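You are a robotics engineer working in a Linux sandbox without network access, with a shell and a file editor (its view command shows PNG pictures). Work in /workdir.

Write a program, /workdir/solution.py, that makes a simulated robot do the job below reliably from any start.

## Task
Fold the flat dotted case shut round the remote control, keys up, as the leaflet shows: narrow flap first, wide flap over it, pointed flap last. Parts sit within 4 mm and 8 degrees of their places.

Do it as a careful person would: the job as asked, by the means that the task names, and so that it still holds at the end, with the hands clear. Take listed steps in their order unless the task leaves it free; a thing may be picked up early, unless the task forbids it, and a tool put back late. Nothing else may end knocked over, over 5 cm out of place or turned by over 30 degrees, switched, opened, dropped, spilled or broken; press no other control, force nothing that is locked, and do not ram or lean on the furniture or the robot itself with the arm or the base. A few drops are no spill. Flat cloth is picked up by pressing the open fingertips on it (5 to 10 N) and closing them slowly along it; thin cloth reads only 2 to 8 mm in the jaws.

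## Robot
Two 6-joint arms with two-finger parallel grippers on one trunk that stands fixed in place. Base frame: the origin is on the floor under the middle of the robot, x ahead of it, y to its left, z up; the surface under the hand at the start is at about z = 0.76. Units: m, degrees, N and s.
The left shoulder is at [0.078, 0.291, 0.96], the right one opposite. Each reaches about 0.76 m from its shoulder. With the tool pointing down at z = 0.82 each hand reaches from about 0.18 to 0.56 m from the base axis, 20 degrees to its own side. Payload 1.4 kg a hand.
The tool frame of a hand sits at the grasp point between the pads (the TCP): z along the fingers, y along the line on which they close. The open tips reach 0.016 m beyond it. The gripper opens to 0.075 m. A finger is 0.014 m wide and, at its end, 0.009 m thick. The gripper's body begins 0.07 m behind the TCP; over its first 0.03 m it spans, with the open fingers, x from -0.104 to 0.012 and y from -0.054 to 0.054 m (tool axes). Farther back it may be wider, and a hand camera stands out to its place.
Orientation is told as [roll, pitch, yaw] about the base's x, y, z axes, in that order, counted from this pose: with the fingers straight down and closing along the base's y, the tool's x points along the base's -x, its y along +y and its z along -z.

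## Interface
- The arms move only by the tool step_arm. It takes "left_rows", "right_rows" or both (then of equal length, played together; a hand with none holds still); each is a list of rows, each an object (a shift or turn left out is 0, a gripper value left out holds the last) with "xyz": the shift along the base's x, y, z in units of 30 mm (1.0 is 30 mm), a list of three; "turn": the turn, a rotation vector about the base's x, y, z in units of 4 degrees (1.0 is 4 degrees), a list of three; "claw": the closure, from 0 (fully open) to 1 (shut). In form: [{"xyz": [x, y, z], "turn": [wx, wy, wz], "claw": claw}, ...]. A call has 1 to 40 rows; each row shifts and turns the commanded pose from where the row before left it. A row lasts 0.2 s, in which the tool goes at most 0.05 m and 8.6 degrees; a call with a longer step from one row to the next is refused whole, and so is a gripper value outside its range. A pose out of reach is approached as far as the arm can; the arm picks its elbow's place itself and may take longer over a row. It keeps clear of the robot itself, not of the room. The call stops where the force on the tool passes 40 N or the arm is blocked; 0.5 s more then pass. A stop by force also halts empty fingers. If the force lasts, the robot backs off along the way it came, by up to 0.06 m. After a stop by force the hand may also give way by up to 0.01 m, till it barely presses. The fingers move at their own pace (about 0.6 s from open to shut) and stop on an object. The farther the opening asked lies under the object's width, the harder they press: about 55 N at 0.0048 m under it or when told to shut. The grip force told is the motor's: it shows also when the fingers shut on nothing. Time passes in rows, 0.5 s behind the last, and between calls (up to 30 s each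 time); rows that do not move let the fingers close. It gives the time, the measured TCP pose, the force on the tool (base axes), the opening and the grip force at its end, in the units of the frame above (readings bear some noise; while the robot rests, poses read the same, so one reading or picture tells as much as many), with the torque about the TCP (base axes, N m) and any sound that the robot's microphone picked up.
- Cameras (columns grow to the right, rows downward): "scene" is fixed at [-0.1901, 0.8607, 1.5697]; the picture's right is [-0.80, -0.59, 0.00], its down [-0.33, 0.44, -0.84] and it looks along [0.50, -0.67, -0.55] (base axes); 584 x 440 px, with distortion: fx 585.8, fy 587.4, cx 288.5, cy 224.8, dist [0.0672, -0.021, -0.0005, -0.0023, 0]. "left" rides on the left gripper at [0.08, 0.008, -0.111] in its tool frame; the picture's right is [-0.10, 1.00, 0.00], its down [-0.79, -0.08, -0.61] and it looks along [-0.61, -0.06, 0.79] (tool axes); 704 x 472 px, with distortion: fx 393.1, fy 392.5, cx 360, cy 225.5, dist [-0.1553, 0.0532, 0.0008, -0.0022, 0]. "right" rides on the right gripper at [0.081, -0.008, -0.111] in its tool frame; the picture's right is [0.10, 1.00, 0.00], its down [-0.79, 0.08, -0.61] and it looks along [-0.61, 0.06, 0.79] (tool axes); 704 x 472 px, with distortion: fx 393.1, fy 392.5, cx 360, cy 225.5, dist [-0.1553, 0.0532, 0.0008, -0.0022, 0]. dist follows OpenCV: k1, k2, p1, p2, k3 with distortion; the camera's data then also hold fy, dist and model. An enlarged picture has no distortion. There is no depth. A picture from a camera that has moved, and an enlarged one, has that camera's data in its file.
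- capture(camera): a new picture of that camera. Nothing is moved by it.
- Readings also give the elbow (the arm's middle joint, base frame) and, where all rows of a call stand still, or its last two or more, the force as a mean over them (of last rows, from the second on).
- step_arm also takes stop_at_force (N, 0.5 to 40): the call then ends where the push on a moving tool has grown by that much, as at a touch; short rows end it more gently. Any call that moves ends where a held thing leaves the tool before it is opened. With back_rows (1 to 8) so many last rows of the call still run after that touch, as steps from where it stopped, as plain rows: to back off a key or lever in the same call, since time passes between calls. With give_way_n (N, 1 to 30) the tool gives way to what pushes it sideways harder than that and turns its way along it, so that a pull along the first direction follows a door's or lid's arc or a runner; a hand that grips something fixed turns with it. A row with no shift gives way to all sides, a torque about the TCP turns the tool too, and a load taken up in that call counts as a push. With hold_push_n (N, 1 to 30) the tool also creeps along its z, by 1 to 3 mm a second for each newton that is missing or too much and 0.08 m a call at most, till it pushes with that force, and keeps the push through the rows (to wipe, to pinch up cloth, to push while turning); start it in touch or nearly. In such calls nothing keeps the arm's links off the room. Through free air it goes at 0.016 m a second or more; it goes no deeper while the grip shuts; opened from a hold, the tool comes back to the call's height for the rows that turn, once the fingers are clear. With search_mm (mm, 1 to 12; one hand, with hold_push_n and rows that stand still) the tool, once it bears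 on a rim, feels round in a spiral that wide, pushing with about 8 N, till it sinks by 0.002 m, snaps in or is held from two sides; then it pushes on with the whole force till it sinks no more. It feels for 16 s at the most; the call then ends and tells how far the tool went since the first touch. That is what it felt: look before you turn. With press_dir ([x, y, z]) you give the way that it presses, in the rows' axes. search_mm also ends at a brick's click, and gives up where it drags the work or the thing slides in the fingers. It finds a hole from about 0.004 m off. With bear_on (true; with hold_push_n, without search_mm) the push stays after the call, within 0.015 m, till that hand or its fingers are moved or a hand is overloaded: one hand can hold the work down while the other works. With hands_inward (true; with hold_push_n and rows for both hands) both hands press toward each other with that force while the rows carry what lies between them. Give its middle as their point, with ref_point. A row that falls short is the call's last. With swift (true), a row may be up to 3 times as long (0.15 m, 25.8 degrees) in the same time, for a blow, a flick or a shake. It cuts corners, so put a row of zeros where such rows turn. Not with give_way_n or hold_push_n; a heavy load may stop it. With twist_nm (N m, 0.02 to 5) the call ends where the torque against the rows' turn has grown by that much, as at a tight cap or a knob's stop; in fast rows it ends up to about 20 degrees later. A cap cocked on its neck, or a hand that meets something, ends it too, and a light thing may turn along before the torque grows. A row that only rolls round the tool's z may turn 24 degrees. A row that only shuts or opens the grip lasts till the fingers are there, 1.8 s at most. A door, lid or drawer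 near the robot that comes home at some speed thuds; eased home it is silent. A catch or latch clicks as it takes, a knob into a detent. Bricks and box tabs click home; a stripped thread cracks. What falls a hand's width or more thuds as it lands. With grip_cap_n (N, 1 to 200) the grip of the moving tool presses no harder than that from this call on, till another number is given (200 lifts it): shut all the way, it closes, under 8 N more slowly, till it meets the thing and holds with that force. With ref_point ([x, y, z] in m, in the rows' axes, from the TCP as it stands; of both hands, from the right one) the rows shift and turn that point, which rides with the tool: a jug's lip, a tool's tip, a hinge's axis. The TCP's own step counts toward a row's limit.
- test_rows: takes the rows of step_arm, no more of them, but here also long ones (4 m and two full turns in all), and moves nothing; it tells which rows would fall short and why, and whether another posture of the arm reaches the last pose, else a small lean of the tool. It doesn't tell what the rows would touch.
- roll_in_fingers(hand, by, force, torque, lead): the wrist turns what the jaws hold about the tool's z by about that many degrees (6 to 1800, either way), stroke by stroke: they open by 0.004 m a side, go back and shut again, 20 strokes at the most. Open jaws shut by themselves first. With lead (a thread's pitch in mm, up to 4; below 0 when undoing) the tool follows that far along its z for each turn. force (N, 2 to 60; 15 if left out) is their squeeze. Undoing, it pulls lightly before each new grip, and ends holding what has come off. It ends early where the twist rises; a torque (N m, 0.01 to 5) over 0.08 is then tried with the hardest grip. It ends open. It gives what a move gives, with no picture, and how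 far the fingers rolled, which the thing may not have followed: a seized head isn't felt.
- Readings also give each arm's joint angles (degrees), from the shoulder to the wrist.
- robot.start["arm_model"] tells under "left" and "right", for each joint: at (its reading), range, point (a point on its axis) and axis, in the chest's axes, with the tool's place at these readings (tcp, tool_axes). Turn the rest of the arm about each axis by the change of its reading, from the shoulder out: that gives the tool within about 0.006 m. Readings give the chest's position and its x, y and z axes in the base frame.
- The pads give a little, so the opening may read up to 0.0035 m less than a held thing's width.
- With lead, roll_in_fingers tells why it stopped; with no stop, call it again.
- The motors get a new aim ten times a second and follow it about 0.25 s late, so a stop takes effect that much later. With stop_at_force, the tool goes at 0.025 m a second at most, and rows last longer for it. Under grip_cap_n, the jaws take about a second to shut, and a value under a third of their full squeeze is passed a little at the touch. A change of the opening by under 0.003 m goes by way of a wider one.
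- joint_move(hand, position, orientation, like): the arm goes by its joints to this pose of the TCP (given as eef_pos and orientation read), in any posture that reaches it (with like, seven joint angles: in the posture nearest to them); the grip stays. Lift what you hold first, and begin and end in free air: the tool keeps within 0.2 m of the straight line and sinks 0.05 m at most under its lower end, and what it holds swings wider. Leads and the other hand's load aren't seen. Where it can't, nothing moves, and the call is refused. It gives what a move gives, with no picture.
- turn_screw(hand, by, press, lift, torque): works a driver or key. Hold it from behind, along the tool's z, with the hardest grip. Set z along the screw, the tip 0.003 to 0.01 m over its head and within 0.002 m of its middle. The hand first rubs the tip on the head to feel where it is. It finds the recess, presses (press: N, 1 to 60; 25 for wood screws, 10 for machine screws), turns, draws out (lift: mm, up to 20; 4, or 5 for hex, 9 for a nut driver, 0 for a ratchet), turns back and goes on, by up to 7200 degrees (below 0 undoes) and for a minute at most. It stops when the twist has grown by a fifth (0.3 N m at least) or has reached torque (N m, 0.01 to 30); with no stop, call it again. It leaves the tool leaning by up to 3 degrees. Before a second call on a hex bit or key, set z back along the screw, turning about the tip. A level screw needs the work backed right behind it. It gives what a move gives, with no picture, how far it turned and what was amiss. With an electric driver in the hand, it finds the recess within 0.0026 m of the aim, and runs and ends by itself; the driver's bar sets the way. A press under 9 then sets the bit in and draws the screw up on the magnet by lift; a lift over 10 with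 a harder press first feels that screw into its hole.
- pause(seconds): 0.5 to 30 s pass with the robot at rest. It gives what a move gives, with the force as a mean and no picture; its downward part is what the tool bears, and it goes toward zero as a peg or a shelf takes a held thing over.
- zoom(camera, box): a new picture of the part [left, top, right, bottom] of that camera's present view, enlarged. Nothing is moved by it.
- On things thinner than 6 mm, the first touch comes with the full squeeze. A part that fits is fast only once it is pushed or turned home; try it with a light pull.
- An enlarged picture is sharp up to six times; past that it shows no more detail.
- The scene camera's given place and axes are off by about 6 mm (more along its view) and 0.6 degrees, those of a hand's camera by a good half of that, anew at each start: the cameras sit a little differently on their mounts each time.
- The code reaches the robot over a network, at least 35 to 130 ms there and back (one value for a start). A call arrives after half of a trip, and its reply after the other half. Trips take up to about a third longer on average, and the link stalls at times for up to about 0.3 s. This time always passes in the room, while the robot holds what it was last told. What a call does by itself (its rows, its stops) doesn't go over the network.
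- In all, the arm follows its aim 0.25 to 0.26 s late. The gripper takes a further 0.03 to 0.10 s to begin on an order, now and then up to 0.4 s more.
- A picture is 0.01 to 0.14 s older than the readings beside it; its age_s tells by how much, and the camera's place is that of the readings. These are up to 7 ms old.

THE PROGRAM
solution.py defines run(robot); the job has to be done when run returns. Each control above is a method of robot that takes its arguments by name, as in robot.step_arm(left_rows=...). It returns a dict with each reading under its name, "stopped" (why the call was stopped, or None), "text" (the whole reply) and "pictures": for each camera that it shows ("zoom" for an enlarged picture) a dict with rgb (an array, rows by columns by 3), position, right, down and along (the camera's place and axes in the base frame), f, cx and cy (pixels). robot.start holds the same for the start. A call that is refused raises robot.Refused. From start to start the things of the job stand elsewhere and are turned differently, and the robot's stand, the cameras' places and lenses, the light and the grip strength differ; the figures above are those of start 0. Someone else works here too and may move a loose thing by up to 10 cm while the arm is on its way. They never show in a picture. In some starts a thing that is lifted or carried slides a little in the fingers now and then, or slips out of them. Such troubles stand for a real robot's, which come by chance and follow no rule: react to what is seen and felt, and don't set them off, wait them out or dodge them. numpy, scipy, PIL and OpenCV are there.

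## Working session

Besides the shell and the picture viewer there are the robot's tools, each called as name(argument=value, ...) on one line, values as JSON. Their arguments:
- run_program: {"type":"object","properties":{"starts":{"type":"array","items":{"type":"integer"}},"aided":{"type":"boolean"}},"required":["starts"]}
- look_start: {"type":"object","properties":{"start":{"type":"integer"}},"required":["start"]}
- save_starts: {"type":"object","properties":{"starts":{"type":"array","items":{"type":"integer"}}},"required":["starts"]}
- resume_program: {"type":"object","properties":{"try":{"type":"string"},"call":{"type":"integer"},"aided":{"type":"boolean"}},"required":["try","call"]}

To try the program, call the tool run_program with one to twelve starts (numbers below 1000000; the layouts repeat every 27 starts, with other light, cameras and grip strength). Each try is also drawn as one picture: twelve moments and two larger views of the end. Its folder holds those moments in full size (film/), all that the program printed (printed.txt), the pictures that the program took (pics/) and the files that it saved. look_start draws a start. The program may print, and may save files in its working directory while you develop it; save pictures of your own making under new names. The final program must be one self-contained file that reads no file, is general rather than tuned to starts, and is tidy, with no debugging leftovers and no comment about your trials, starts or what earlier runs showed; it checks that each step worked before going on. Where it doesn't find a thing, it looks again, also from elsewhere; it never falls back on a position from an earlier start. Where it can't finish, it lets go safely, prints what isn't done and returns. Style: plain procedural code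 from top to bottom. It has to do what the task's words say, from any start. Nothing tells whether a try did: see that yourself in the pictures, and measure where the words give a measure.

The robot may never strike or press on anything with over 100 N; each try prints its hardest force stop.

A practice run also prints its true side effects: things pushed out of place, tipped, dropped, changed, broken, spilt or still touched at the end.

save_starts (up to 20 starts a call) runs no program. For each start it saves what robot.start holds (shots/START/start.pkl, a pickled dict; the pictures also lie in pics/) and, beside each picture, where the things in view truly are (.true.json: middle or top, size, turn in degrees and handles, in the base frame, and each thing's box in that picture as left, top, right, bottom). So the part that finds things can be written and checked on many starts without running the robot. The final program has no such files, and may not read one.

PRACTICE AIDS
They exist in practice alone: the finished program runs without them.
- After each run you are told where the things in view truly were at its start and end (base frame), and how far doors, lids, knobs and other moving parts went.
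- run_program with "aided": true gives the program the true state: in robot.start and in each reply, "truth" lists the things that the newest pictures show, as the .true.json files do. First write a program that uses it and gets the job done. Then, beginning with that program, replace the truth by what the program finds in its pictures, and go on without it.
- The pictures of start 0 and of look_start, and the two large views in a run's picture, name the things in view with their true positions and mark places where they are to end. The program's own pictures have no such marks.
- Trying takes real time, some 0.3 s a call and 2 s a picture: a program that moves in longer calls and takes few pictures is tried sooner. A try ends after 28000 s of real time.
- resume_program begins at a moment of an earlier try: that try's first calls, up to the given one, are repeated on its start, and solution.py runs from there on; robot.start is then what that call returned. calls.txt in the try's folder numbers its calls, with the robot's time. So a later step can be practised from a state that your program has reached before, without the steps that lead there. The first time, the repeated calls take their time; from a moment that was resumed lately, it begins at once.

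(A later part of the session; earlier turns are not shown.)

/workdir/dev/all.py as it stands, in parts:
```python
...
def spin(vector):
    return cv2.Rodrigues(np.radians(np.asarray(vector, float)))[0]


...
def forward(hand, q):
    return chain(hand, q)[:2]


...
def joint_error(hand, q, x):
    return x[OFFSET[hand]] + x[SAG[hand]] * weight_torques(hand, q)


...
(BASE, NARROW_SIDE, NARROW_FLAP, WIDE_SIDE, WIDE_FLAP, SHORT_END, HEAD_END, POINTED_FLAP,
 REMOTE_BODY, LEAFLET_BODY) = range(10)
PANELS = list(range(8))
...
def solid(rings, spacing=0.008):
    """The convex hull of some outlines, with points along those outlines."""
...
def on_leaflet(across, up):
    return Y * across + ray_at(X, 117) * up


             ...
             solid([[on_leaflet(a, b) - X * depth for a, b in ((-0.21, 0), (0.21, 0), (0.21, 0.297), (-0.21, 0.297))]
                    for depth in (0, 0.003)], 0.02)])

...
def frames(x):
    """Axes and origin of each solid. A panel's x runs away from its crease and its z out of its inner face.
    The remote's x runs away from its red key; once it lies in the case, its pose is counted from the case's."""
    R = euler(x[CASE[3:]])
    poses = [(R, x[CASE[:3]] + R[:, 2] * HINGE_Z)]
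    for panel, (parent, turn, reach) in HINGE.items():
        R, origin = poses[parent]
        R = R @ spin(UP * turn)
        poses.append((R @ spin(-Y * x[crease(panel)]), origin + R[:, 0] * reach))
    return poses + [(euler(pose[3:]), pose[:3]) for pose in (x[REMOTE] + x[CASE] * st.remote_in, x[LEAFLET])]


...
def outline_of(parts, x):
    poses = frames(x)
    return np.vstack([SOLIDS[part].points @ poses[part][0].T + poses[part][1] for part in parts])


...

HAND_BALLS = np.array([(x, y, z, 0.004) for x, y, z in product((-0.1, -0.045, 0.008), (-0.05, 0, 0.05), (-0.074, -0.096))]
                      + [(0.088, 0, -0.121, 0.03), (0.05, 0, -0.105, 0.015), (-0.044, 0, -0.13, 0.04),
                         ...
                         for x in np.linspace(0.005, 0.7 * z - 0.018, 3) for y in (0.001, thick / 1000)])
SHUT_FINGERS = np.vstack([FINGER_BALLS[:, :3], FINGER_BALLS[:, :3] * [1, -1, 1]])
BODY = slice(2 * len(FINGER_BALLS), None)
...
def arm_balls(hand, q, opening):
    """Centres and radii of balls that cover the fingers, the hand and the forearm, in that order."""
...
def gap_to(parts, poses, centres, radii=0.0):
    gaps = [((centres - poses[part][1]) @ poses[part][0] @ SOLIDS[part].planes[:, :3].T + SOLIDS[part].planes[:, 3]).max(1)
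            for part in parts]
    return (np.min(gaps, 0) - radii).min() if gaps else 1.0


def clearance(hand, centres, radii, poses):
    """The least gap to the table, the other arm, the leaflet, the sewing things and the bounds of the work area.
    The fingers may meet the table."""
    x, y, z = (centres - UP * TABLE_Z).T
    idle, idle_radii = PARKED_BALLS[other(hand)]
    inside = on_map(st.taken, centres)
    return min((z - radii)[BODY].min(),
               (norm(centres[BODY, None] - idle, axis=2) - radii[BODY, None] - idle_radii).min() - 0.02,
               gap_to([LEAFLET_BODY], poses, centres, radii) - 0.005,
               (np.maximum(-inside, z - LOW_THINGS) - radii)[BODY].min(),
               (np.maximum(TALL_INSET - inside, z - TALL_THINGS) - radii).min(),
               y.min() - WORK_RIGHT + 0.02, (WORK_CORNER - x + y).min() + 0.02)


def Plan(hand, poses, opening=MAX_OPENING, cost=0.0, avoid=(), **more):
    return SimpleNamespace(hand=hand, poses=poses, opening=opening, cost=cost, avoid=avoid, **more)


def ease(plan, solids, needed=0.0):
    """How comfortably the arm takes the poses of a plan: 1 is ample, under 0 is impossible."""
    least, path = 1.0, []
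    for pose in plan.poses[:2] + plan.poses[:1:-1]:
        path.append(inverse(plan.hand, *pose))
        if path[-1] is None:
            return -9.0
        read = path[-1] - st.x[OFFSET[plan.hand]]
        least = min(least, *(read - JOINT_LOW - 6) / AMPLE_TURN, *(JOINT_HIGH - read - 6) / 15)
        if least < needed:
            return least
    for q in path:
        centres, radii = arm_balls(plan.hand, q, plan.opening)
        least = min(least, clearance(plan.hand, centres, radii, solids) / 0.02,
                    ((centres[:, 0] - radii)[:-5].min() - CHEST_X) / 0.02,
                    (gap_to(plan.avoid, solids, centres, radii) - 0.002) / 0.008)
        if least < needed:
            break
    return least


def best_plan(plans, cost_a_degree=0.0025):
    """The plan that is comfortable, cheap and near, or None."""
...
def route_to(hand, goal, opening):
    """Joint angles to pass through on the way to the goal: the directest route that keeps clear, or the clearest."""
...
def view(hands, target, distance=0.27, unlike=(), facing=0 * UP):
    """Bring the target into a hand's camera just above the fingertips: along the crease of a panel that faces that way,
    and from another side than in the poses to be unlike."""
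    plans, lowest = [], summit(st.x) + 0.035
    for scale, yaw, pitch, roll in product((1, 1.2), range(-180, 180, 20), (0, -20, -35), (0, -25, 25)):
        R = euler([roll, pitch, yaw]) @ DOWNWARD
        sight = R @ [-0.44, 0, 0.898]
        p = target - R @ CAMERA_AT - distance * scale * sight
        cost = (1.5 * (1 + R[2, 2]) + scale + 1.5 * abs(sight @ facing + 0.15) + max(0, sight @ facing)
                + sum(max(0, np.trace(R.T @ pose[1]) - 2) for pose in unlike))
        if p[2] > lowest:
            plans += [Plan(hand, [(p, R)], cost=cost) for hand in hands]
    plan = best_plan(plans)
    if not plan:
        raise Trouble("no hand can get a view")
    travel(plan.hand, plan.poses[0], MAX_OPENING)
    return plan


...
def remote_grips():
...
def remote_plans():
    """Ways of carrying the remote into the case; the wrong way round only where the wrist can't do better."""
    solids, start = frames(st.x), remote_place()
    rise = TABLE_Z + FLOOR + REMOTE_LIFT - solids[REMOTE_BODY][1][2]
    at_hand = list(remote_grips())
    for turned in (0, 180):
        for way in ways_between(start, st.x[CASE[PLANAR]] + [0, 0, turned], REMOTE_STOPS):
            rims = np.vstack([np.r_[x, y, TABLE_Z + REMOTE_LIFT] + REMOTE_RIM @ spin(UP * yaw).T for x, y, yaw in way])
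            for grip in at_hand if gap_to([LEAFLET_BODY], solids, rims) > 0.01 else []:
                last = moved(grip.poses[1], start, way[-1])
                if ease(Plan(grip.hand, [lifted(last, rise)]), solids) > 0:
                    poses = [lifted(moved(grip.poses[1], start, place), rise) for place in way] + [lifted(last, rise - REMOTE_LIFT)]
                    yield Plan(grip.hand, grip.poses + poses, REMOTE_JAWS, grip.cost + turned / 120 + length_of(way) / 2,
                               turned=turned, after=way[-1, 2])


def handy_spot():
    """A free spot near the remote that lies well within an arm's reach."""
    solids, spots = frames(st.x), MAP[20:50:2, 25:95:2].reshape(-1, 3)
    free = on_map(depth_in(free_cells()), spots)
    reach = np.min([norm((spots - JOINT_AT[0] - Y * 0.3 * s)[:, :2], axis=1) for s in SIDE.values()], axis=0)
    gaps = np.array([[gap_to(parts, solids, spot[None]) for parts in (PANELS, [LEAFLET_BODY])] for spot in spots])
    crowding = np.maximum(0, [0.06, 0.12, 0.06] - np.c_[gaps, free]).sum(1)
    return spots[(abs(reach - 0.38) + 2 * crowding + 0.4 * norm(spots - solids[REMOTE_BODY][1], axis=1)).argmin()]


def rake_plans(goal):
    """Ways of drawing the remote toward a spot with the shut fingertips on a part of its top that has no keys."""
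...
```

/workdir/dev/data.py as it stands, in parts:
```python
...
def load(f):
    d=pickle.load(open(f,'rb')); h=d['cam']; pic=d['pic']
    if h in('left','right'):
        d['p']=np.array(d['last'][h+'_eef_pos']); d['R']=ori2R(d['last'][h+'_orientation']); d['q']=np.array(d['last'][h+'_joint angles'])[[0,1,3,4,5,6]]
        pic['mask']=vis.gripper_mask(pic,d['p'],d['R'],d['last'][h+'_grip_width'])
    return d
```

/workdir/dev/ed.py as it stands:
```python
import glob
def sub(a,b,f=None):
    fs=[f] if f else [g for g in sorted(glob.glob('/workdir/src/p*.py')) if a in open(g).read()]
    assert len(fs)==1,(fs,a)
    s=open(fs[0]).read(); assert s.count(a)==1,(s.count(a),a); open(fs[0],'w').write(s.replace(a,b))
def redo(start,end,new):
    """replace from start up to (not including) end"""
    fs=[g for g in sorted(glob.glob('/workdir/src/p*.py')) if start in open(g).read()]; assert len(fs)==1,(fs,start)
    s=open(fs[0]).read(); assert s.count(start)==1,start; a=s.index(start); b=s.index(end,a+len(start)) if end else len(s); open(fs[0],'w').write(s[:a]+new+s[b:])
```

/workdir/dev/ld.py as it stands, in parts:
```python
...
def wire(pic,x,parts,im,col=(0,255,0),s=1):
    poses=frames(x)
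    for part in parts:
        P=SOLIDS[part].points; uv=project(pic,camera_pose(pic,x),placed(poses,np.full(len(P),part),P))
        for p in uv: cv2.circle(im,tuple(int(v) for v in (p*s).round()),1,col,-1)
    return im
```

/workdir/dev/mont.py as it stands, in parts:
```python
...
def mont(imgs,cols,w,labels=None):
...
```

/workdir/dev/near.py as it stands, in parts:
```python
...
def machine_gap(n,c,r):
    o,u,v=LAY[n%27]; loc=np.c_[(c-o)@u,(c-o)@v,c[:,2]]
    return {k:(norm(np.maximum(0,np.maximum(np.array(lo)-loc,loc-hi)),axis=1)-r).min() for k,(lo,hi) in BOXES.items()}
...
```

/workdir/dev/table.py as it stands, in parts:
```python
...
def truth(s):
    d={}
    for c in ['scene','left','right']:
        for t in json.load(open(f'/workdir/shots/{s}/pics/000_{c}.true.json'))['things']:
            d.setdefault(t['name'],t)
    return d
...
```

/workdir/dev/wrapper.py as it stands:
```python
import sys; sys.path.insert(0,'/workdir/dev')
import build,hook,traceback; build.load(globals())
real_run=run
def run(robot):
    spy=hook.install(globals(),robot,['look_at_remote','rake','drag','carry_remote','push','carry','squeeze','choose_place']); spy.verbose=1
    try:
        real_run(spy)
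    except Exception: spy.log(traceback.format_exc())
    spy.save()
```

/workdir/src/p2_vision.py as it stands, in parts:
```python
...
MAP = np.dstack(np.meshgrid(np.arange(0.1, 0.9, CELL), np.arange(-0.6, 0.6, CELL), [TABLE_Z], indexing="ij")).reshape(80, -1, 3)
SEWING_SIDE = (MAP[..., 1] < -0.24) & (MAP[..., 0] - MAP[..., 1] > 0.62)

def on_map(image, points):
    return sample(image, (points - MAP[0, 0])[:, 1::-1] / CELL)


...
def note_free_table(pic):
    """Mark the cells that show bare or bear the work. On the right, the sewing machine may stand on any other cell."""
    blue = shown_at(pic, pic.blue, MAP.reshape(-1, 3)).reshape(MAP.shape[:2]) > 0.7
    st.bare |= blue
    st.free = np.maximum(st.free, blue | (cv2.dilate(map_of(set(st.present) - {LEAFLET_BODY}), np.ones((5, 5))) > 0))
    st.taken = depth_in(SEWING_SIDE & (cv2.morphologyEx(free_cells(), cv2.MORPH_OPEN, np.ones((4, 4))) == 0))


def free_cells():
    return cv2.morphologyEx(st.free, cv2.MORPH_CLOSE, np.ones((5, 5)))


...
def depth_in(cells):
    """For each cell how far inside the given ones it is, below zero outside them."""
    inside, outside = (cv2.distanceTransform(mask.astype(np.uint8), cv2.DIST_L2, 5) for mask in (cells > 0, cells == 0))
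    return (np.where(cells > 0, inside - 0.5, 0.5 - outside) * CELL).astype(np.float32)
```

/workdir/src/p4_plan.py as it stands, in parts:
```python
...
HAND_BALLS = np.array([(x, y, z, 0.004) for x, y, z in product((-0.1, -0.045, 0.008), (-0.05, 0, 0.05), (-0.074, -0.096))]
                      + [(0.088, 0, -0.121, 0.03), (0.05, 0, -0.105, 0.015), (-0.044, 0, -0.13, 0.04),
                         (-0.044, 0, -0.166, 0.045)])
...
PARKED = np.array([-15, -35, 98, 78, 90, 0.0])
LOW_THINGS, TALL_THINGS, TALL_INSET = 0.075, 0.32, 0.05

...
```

View /workdir/pics/taken.png

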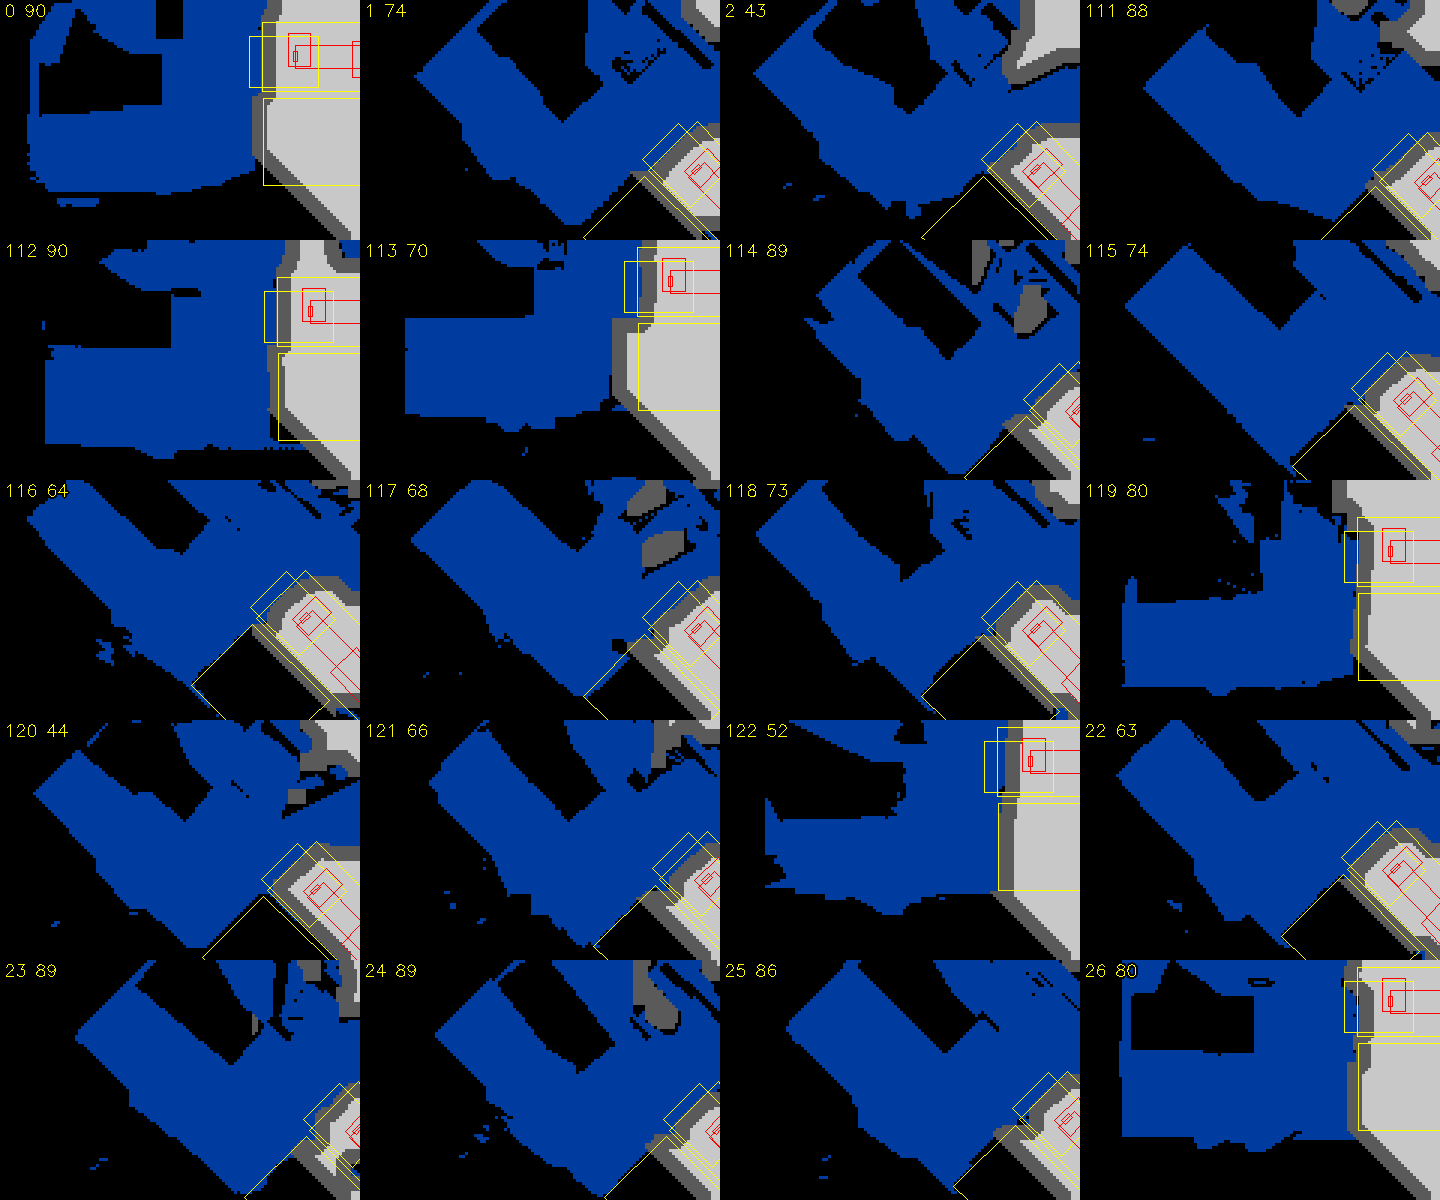

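```bash
cd /workdir; sed -i 's/MAP\[..., 0\] - MAP\[..., 1\] > 0.62/MAP[..., 0] - MAP[..., 1] > 0.6/' src/p2_vision.py; cat > dev/t16.py <<'E'
import sys; sys.path.insert(0,'/workdir/dev')
from near import *
from multiprocessing import Pool
def job(d):
    n=int(d.split('start')[1]); fs=sorted(glob.glob(d+'/p*.pkl')); bare=None; rng=np.random.default_rng(n)
    for a,b in list(zip(fs,fs[1:]))[1:]:
        pic=load(a); nxt=pickle.load(open(b,'rb'))['st']
        st.x=nxt['x']; st.present=nxt['present']
        if bare is None: bare,free=np.zeros(MAP.shape[:2],bool),np.zeros(MAP.shape[:2],np.float32)
        st.bare,st.free=bare,free; note_free_table(pic); bare,free=st.bare,st.free
        if REMOTE_BODY in st.present: break
    x0=st.x.copy(); taken=st.taken; res=[]; room=depth_in(free_cells()>0)
    for k in range(16):
        for _ in range(100):
            st.x=x0.copy(); st.x[REMOTE[:2]]+=(k>0)*spin(UP*rng.uniform(0,360))[:2,0]*rng.uniform(0.06,0.1)
            if k==0 or on_map(room,outline_of([REMOTE_BODY],st.x)).min()>0.005: break
        o=''
        for t in (taken,taken*0-1):
            st.taken=t
            o+='G' if best_plan(remote_grips()) else 'r' if best_plan(rake_plans(handy_spot())) else '-'
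        res.append(o)
    # first move
    M=pickle.load(open(d+'/moves.pkl','rb')); st.x=x0.copy(); st.taken=depth_in(SEWING_SIDE); q=M['start']['right']
    g=globals(); import ld
    ld.joints_now=lambda h:q; ld.opening_now=lambda h:0.075
    route=route_to('right',PARKED,0.075); gaps=[min(machine_gap(n,*arm_balls('right',k,0.075)).values()) for a,b in zip([q]+route,route) for k in np.linspace(a,b,12)]
    return f'{n} L{n%27} '+' '.join(res)+f' | route {len(route)} start {gaps[0]*1000:.0f} min {min(gaps)*1000:.0f}'
ds=sorted((f for p in sys.argv[1:] for f in glob.glob(f'/workdir/runs/{p}*')),key=lambda d:int(d.split('start')[1])%27)
with Pool(4) as P:
    for r in P.imap(job,ds): print(r,flush=True)
E
nproc; time python3 dev/t16.py 038 039 040 037_start22 037_start23 037_start20
```

```text
2
0 L0 rr rr rG rG rr rr rr rr rG rr rr rr rG rG rr rr | route 1 start 172 min 172
1 L1 GG GG GG GG GG GG GG GG GG GG GG GG GG GG GG GG | route 1 start 236 min 152
2 L2 GG GG GG GG GG GG GG GG GG GG GG GG GG GG GG GG | route 1 start 216 min 103
111 L3 GG GG GG GG GG GG rr GG GG GG GG GG GG GG GG GG | route 1 start 234 min 165
112 L4 GG GG rr GG GG rr GG GG rr rr GG rr GG GG GG GG | route 1 start 171 min 171
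113 L5 rG GG GG rr GG GG GG rr GG GG GG GG rr GG GG rr | route 1 start 258 min 258
114 L6 GG GG GG GG GG GG GG GG GG GG GG rr GG GG GG GG | route 1 start 31 min 31
115 L7 GG GG GG GG GG GG rG GG rG GG GG GG GG GG GG GG | route 1 start 3 min 3
116 L8 GG GG GG GG GG GG GG GG GG GG GG GG GG GG GG GG | route 3 start 174 min 130
117 L9 GG GG GG GG GG GG GG GG GG GG GG GG GG GG GG GG | route 1 start 21 min 21
118 L10 GG GG GG GG GG rr GG GG GG GG rr GG GG GG rr GG | route 1 start 3 min 3
119 L11 GG GG GG GG GG GG GG GG GG GG GG GG GG GG GG GG | route 1 start 212 min 212
120 L12 GG GG GG GG GG GG GG GG GG GG GG GG GG GG GG GG | route 1 start 191 min 98
121 L13 GG GG GG GG rG GG GG GG GG GG GG GG GG GG GG GG | route 3 start 192 min 192
122 L14 GG GG rr rG rr rr rG rr rr rG rr rr GG GG GG rr | route 1 start 177 min 177
20 L20 GG GG GG GG GG GG GG GG GG GG GG GG GG GG GG GG | route 1 start 195 min 195
22 L22 rG GG rr rG GG GG GG GG rG rG rG GG rr GG GG rr | route 1 start 12 min 12
23 L23 GG GG GG GG GG GG GG GG GG GG GG GG GG GG GG GG | route 1 start 262 min 207
24 L24 GG GG GG GG GG GG GG GG GG GG GG GG GG GG GG GG | route 1 start 262 min 207
25 L25 GG GG rr rr GG -r GG GG rG GG GG rG GG rG GG rr | route 1 start 21 min 21
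26 L26 rr rr rr GG GG rr GG rr rr rr rr GG rr rr rG rr | route 3 start 232 min 232
real	1m3.201s
user	1m56.889s
sys	0m1.280s
```

```bash
cd /workdir; sed -i 's/LOW_THINGS, TALL_THINGS, TALL_INSET = 0.075/LOW_THINGS, TALL_THINGS, TALL_INSET = 0.066/' src/p4_plan.py; python3 - <<'E'
s=open('/workdir/dev/t16.py').read()
s=s.replace("        res.append(o)\n","        res.append(o+(str((st.x[REMOTE[:2]]*1000).round())if '-' in o else ''))\n").replace("range(16)","range(30)")
open('/workdir/dev/t16.py','w').write(s)
E
python3 dev/t16.py 038_start25 038_start24 038_start0 037_start22 040_start121 040_start122 039_start115 038_start26; cat dev/why.py
```

```text
0 L0 rr rr rG rG rr rr rr rr rG rr rr rr rG rG rr rr rr rr rr GG rG rG rG rr rG rr rr rr rr rr | route 1 start 172 min 172
115 L7 GG GG GG GG GG GG rG GG rG GG GG GG GG GG GG GG GG GG GG GG GG rG rG GG GG rG GG GG GG GG | route 1 start 3 min 3
121 L13 GG GG GG GG rG GG GG GG GG GG GG GG GG GG GG GG GG GG GG rG GG GG GG GG GG GG GG GG GG GG | route 3 start 192 min 192
122 L14 GG GG rr rG rr rr rG rr rr rG rr rr GG GG GG rr GG GG rr rr rG GG rr GG rG rr rG rr rr GG | route 1 start 177 min 177
22 L22 rG GG rr rG GG GG GG GG rG rG rG GG rr GG GG rr rG rG rG rr rr GG GG GG GG rG GG GG GG rr | route 1 start 12 min 12
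24 L24 GG GG GG GG GG GG GG GG GG GG GG GG GG GG GG GG GG GG GG GG GG GG GG GG GG GG GG GG GG GG | route 1 start 262 min 207
25 L25 GG GG rr rr GG -r[ 566. -433.] GG GG rG GG GG rG GG rG GG rr -G[ 514. -417.] rr GG GG rr rr GG GG GG rr GG rr GG GG | route 1 start 21 min 21
26 L26 rr rr rr GG GG rr GG rr rr rr rr GG rr rr rG rr rr GG GG rG rr GG rr GG rr rG rr rr rr rr | route 3 start 232 min 232
from ld import *
def parts(plan):
    solids=frames(st.x); out=dict(reach=9,joint=9,table=9,other=9,leaf=9,work=9,chest=9,avoid=9); jj=None
    for pose in plan.poses:
        q=inverse(plan.hand,*pose)
        if q is None: out['reach']=-9; continue
        read=q-st.x[OFFSET[plan.hand]]; m=np.minimum(read-JOINT_LOW,JOINT_HIGH-read)
        if (m.min()-6)/15<out['joint']: out['joint']=(m.min()-6)/15; jj=m.argmin()
        c,r=arm_balls(plan.hand,q,plan.opening); x,y,z=c.T; idle,ir=PARKED_BALLS[other(plan.hand)]
        for k,v in dict(table=((z-r)[BODY].min()-TABLE_Z)/.02,other=((norm(c[BODY,None]-idle,axis=2)-r[BODY,None]-ir).min()-.02)/.02,leaf=(gap_to([LEAFLET_BODY],solids,c,r)-.005)/.02,work=min(y.min()-WORK_RIGHT+.02,(WORK_CORNER-x+y).min()+.02)/.02,chest=((c[:,0]-r)[:-5].min()-CHEST_X)/.02,avoid=(gap_to(plan.avoid,solids,c,r)-.002)/.008).items(): out[k]=min(out[k],v)
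    return out,jj
def why(plans,n=8):
    res=[(min(o.values()),p.hand,round(p.cost,2),{k:round(float(v),2) for k,v in o.items() if v<1},j) for p in plans for o,j in [parts(p)]]
    for r in sorted(res,key=lambda r:-r[0])[:n]: print(r)
```

```bash
cd /workdir; python3 - <<'E'
import sys; sys.path.insert(0,'/workdir/dev')
from near import *
d='runs/040_start121'
M=pickle.load(open(d+'/moves.pkl','rb'))
ims=[]
for k in ('004','021','023','025','027'):
    try: pic=load(f'{d}/p{k}.pkl')
    except Exception as e: print(e); continue
    print(k,pic.name,pic.truth.get('leaflet',{}).get('centre'),pic.truth.get('leaflet',{}).get('yaw'),pic.truth.get('leaflet',{}).get('size'),'est centre',(outline_of([LEAFLET_BODY],st.x).mean(0)*1000).round(),st.x[LEAFLET[5]].round(1), pic.truth['remote control']['centre'])
    ims.append(wire(pic,st.x,[LEAFLET_BODY],pic.raw[...,::-1].copy()))
pic=load(f'{d}/p023.pkl'); S=frames(st.x)
ms={m['n']:m for m in M['moves']}
for a,b in ((20,22),(22,24),(24,26)):
  print([round(1000*gap_to([LEAFLET_BODY],S,*arm_balls('right',q+joint_error('right',q,st.x),0.075))) for q in np.linspace(ms[a]['q'],ms[b]['q'],14)])
cv2.imwrite('pics/m.png',mont(ims[:4],2,600))
E
```

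```text
004 scene None None None est centre [744.  16. 892.] 131.9 [0.482, -0.3, 0.769]
021 right [0.759, -0.019, 0.893] -139.0 [0.42, 0.193, 0.265] est centre [741.  16. 892.] 132.0 [0.482, -0.3, 0.769]
023 right [0.759, -0.019, 0.893] -139.0 [0.42, 0.193, 0.265] est centre [741.  16. 892.] 132.0 [0.482, -0.3, 0.769]
025 right [0.777, -0.015, 0.893] -137.0 [0.42, 0.193, 0.265] est centre [740.  17. 892.] 132.0 [0.482, -0.3, 0.769]
[Errno 2] No such file or directory: 'runs/040_start121/p027.pkl'
[78, 93, 86, 66, 60, 72, 77, 84, 89, 90, 102, 115, 129, 145]
[145, 139, 134, 129, 117, 103, 91, 79, 67, 57, 47, 39, 31, 25]
[25, 46, 70, 94, 118, 142, 166, 190, 213, 236, 259, 280, 301, 321]
```

View /workdir/pics/m.png

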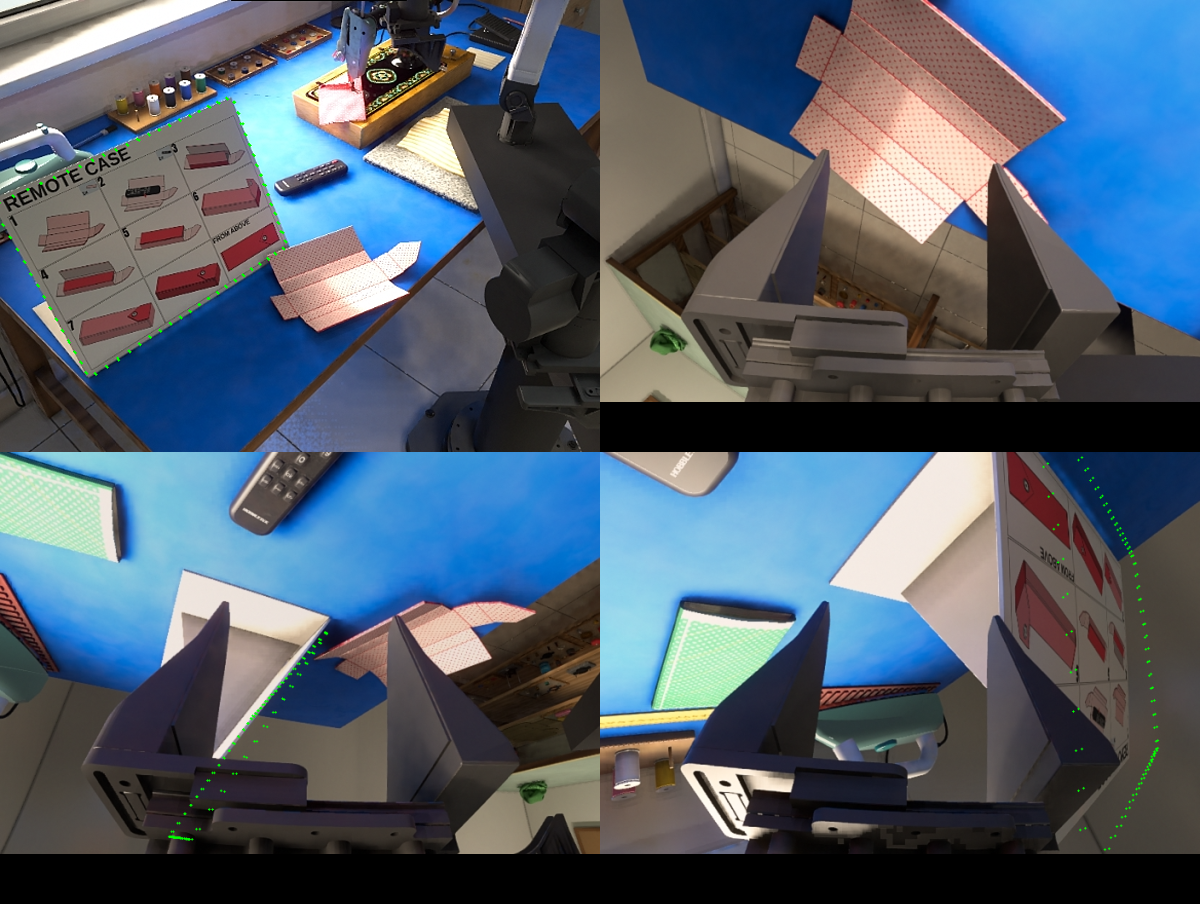

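```bash
cd /workdir; python3 - <<'E'
import sys; sys.path.insert(0,'/workdir/dev')
from near import *
d='runs/040_start121'
M=pickle.load(open(d+'/moves.pkl','rb'))
pic=load(f'{d}/p023.pkl'); S=frames(st.x)
ms={m['n']:m for m in M['moves']}
dense=np.array([(x,y,z) for x in np.linspace(-0.104,0.012,24) for y in np.linspace(-0.054,0.054,22) for z in (-0.07,-0.085,-0.1)])
for q in np.linspace(ms[22]['q'],ms[24]['q'],14)[8:]:
    q=q+joint_error('right',q,st.x); p,R=forward('right',q); c,r=arm_balls('right',q,0.075)
    g=[gap_to([LEAFLET_BODY],S,c[i:i+1],r[i:i+1]) for i in range(len(c))]; i=np.argmin(g)
    print(round(1000*gap_to([LEAFLET_BODY],S,p+dense@R.T)),round(g[i]*1000),((c[i]-p)@R*1000).round(), 'in leaflet frame',((c[i]-S[9][1])@S[9][0]*1000).round())
print(ms[24]['rows'][-3:], len(ms[24]['rows']), ms[22]['q'], ms[24]['q'])
E
```

```text
65 67 [-100.   50.  -74.] in leaflet frame [-124.  281.  266.]
54 57 [-100.   50.  -74.] in leaflet frame [-133.  271.  263.]
45 47 [-100.   50.  -74.] in leaflet frame [-142.  261.  261.]
36 39 [-100.   50.  -74.] in leaflet frame [-150.  253.  258.]
28 31 [-100.   50.  -74.] in leaflet frame [-158.  245.  255.]
26 25 [-8. 44. 15.] in leaflet frame [-99. 236. 141.]
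[{'xyz': [np.float64(0.3167796789704617), np.float64(0.3647872239160188), np.float64(-0.08941455238651679)], 'turn': [np.float64(0.7528565363577612), np.float64(0.11712052998275516), np.float64(-1.2456973743723234)]}, {'xyz': [np.float64(0.31927489974903356), np.float64(0.3671904036520143), np.float64(-0.0790188251661661)], 'turn': [np.float64(0.7901332165114326), np.float64(0.12292620221794355), np.float64(-1.226585362574136)]}, {}] 15 [ -3.8  21.9  84.   61.3  71.7 -59.7] [ 5.  38.7 75.2 33.1 74.7 26.8]
```

```bash
cd /workdir; python3 - <<'E'
import sys; sys.path.insert(0,'dev')
from ed import *
redo('HAND_BALLS = ','SHUT_FINGERS = ','''HAND_BALLS = np.array([*product(np.linspace(-0.1, 0.008, 4), np.linspace(-0.05, 0.05, 4), (-0.074, -0.096), [0.004]),
                       (0.088, 0, -0.121, 0.03), (0.05, 0, -0.105, 0.015), (-0.044, 0, -0.13, 0.04), (-0.044, 0, -0.166, 0.045)])
FINGER_BALLS = np.array([(x, y, z, 0.001) for z, thick in zip(np.linspace(0.015, -0.069, 8), (6, 7, 8, 10, 14, 19, 24, 28))
                         for x in np.linspace(0.005, 0.7 * z - 0.018, 3) for y in (0.001, thick / 1000)])
''')
sub(''' REMOTE_BODY, LEAFLET_BODY) = range(10)''',''' REMOTE_BODY, LEAFLET_BODY, LEAFLET_STAND) = range(11)''')
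sub('''                    for depth in (0, 0.003)], 0.02)])''','''                    for depth in (0, 0.003)], 0.02),
             solid([[Y * side + corner for corner in (0 * X, on_leaflet(0, 0.297), -0.195 * X)] for side in (-0.21, 0.21)])])''')
sub("(x[REMOTE] + x[CASE] * st.remote_in, x[LEAFLET])]","(x[REMOTE] + x[CASE] * st.remote_in, x[LEAFLET], x[LEAFLET])]")
sub("gap_to([LEAFLET_BODY], poses, centres, radii) - 0.005","gap_to([LEAFLET_STAND], poses, centres, radii) - 0.005")
sub("gap_to([LEAFLET_BODY], solids, rims)","gap_to([LEAFLET_STAND], solids, rims)")
sub("for parts in (PANELS, [LEAFLET_BODY])]","for parts in (PANELS, [LEAFLET_STAND])]")
sub('''avoid=(), **more):
    return SimpleNamespace(hand=hand, poses=poses, opening=opening, cost=cost, avoid=avoid, **more)''','''avoid=(), margin=0.002, **more):
    return SimpleNamespace(hand=hand, poses=poses, opening=opening, cost=cost, avoid=avoid, margin=margin, **more)''')
sub("centres, radii) - 0.002) / 0.008)","centres, radii) - plan.margin) / 0.008)")
sub("Plan(hand, [(p, R)], cost=cost) for","Plan(hand, [(p, R)], cost=cost, avoid=[LEAFLET_STAND], margin=0.04) for")
E
sed -i 's/g\[.leaf.\]=gap_to(\[LEAFLET_BODY\]/g["leaf"]=gap_to([LEAFLET_STAND]/' dev/near.py; python3 dev/near.py 038 039 040 | cut -d'|' -f1; cat dev/C | head -30
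```

```text
038_start0 L0 leaf: 19@239:glide/glide 19@240:settle/nudge 
038_start1 L1 leaf: 9@47:glide/glide 9@48:settle/nudge 
038_start2 L2 leaf: 6@47:glide/glide 
039_start111 L3 leaf: 27@45:glide/glide 28@102:glide/glide 
039_start112 L4 leaf: 26@94:glide/glide 26@95:settle/nudge 
039_start113 L5 leaf:  
039_start114 L6 leaf: 14@101:glide/glide 21@75:go_to/swing 
039_start115 L7 leaf: 29@84:glide/glide 29@85:settle/nudge 
039_start116 L8 leaf:  
040_start117 L9 leaf:  
040_start118 L10 leaf: 25@87:glide/glide 25@88:settle/nudge 
040_start119 L11 leaf: 22@49:glide/glide 27@310:settle/nudge 
040_start120 L12 leaf: 21@134:go_to/swing 
040_start121 L13 leaf: 25@64:push/nudge 25@65:glide/glide 
040_start122 L14 leaf:  
038_start24 L24 leaf: 12@57:glide/glide 24@103:glide/glide 
038_start25 L25 leaf:  
038_start26 L26 leaf:  
#!/usr/bin/env python3
# compact log: dev/C prefix [from-pattern] ; drops move lines whose true state did not change
import sys,subprocess,re
t=subprocess.run(['/workdir/dev/L']+sys.argv[1:2],capture_output=True,text=True).stdout
last=None; L=t.split('\n'); print(L[0]); L=L[1:]
if len(sys.argv)>2:
    i=next((i for i,l in enumerate(L) if re.search(sys.argv[2],l)),0); L=L[i:]
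if len(sys.argv)>3:
    i=next((i for i,l in enumerate(L) if re.search(sys.argv[3],l)),len(L)); L=L[:i+1]
for l in L:
    m=re.match(r'  #(\d+) ([lr]) (\d+) (T.*) F (.*)',l)
    if m:
        if m.group(4)==last: continue
        last=m.group(4)
    if l.startswith(('    ~','     ~','  File "/workdir/dev/hook','    ^')) or re.match(r'\s+[~^]+$',l): continue
    if ' | ' in l:
        a,b=l.split(' | '); l=a if b==last else l; last=b
    print(l.replace(',762,',',').replace(',t0',''))
```

```bash
cd /workdir; sed -i 's/gap_to(\[LEAFLET_STAND\], poses, centres, radii) - 0.005/gap_to([LEAFLET_STAND], poses, centres, radii) - 0.01/' src/p4_plan.py; cmp solution.py dev/wrapper.py; python3 -c "
import sys; sys.path.insert(0,'dev')
from ld import *
print(len(HAND_BALLS),len(FINGER_BALLS))"
```

```text
36 48
```

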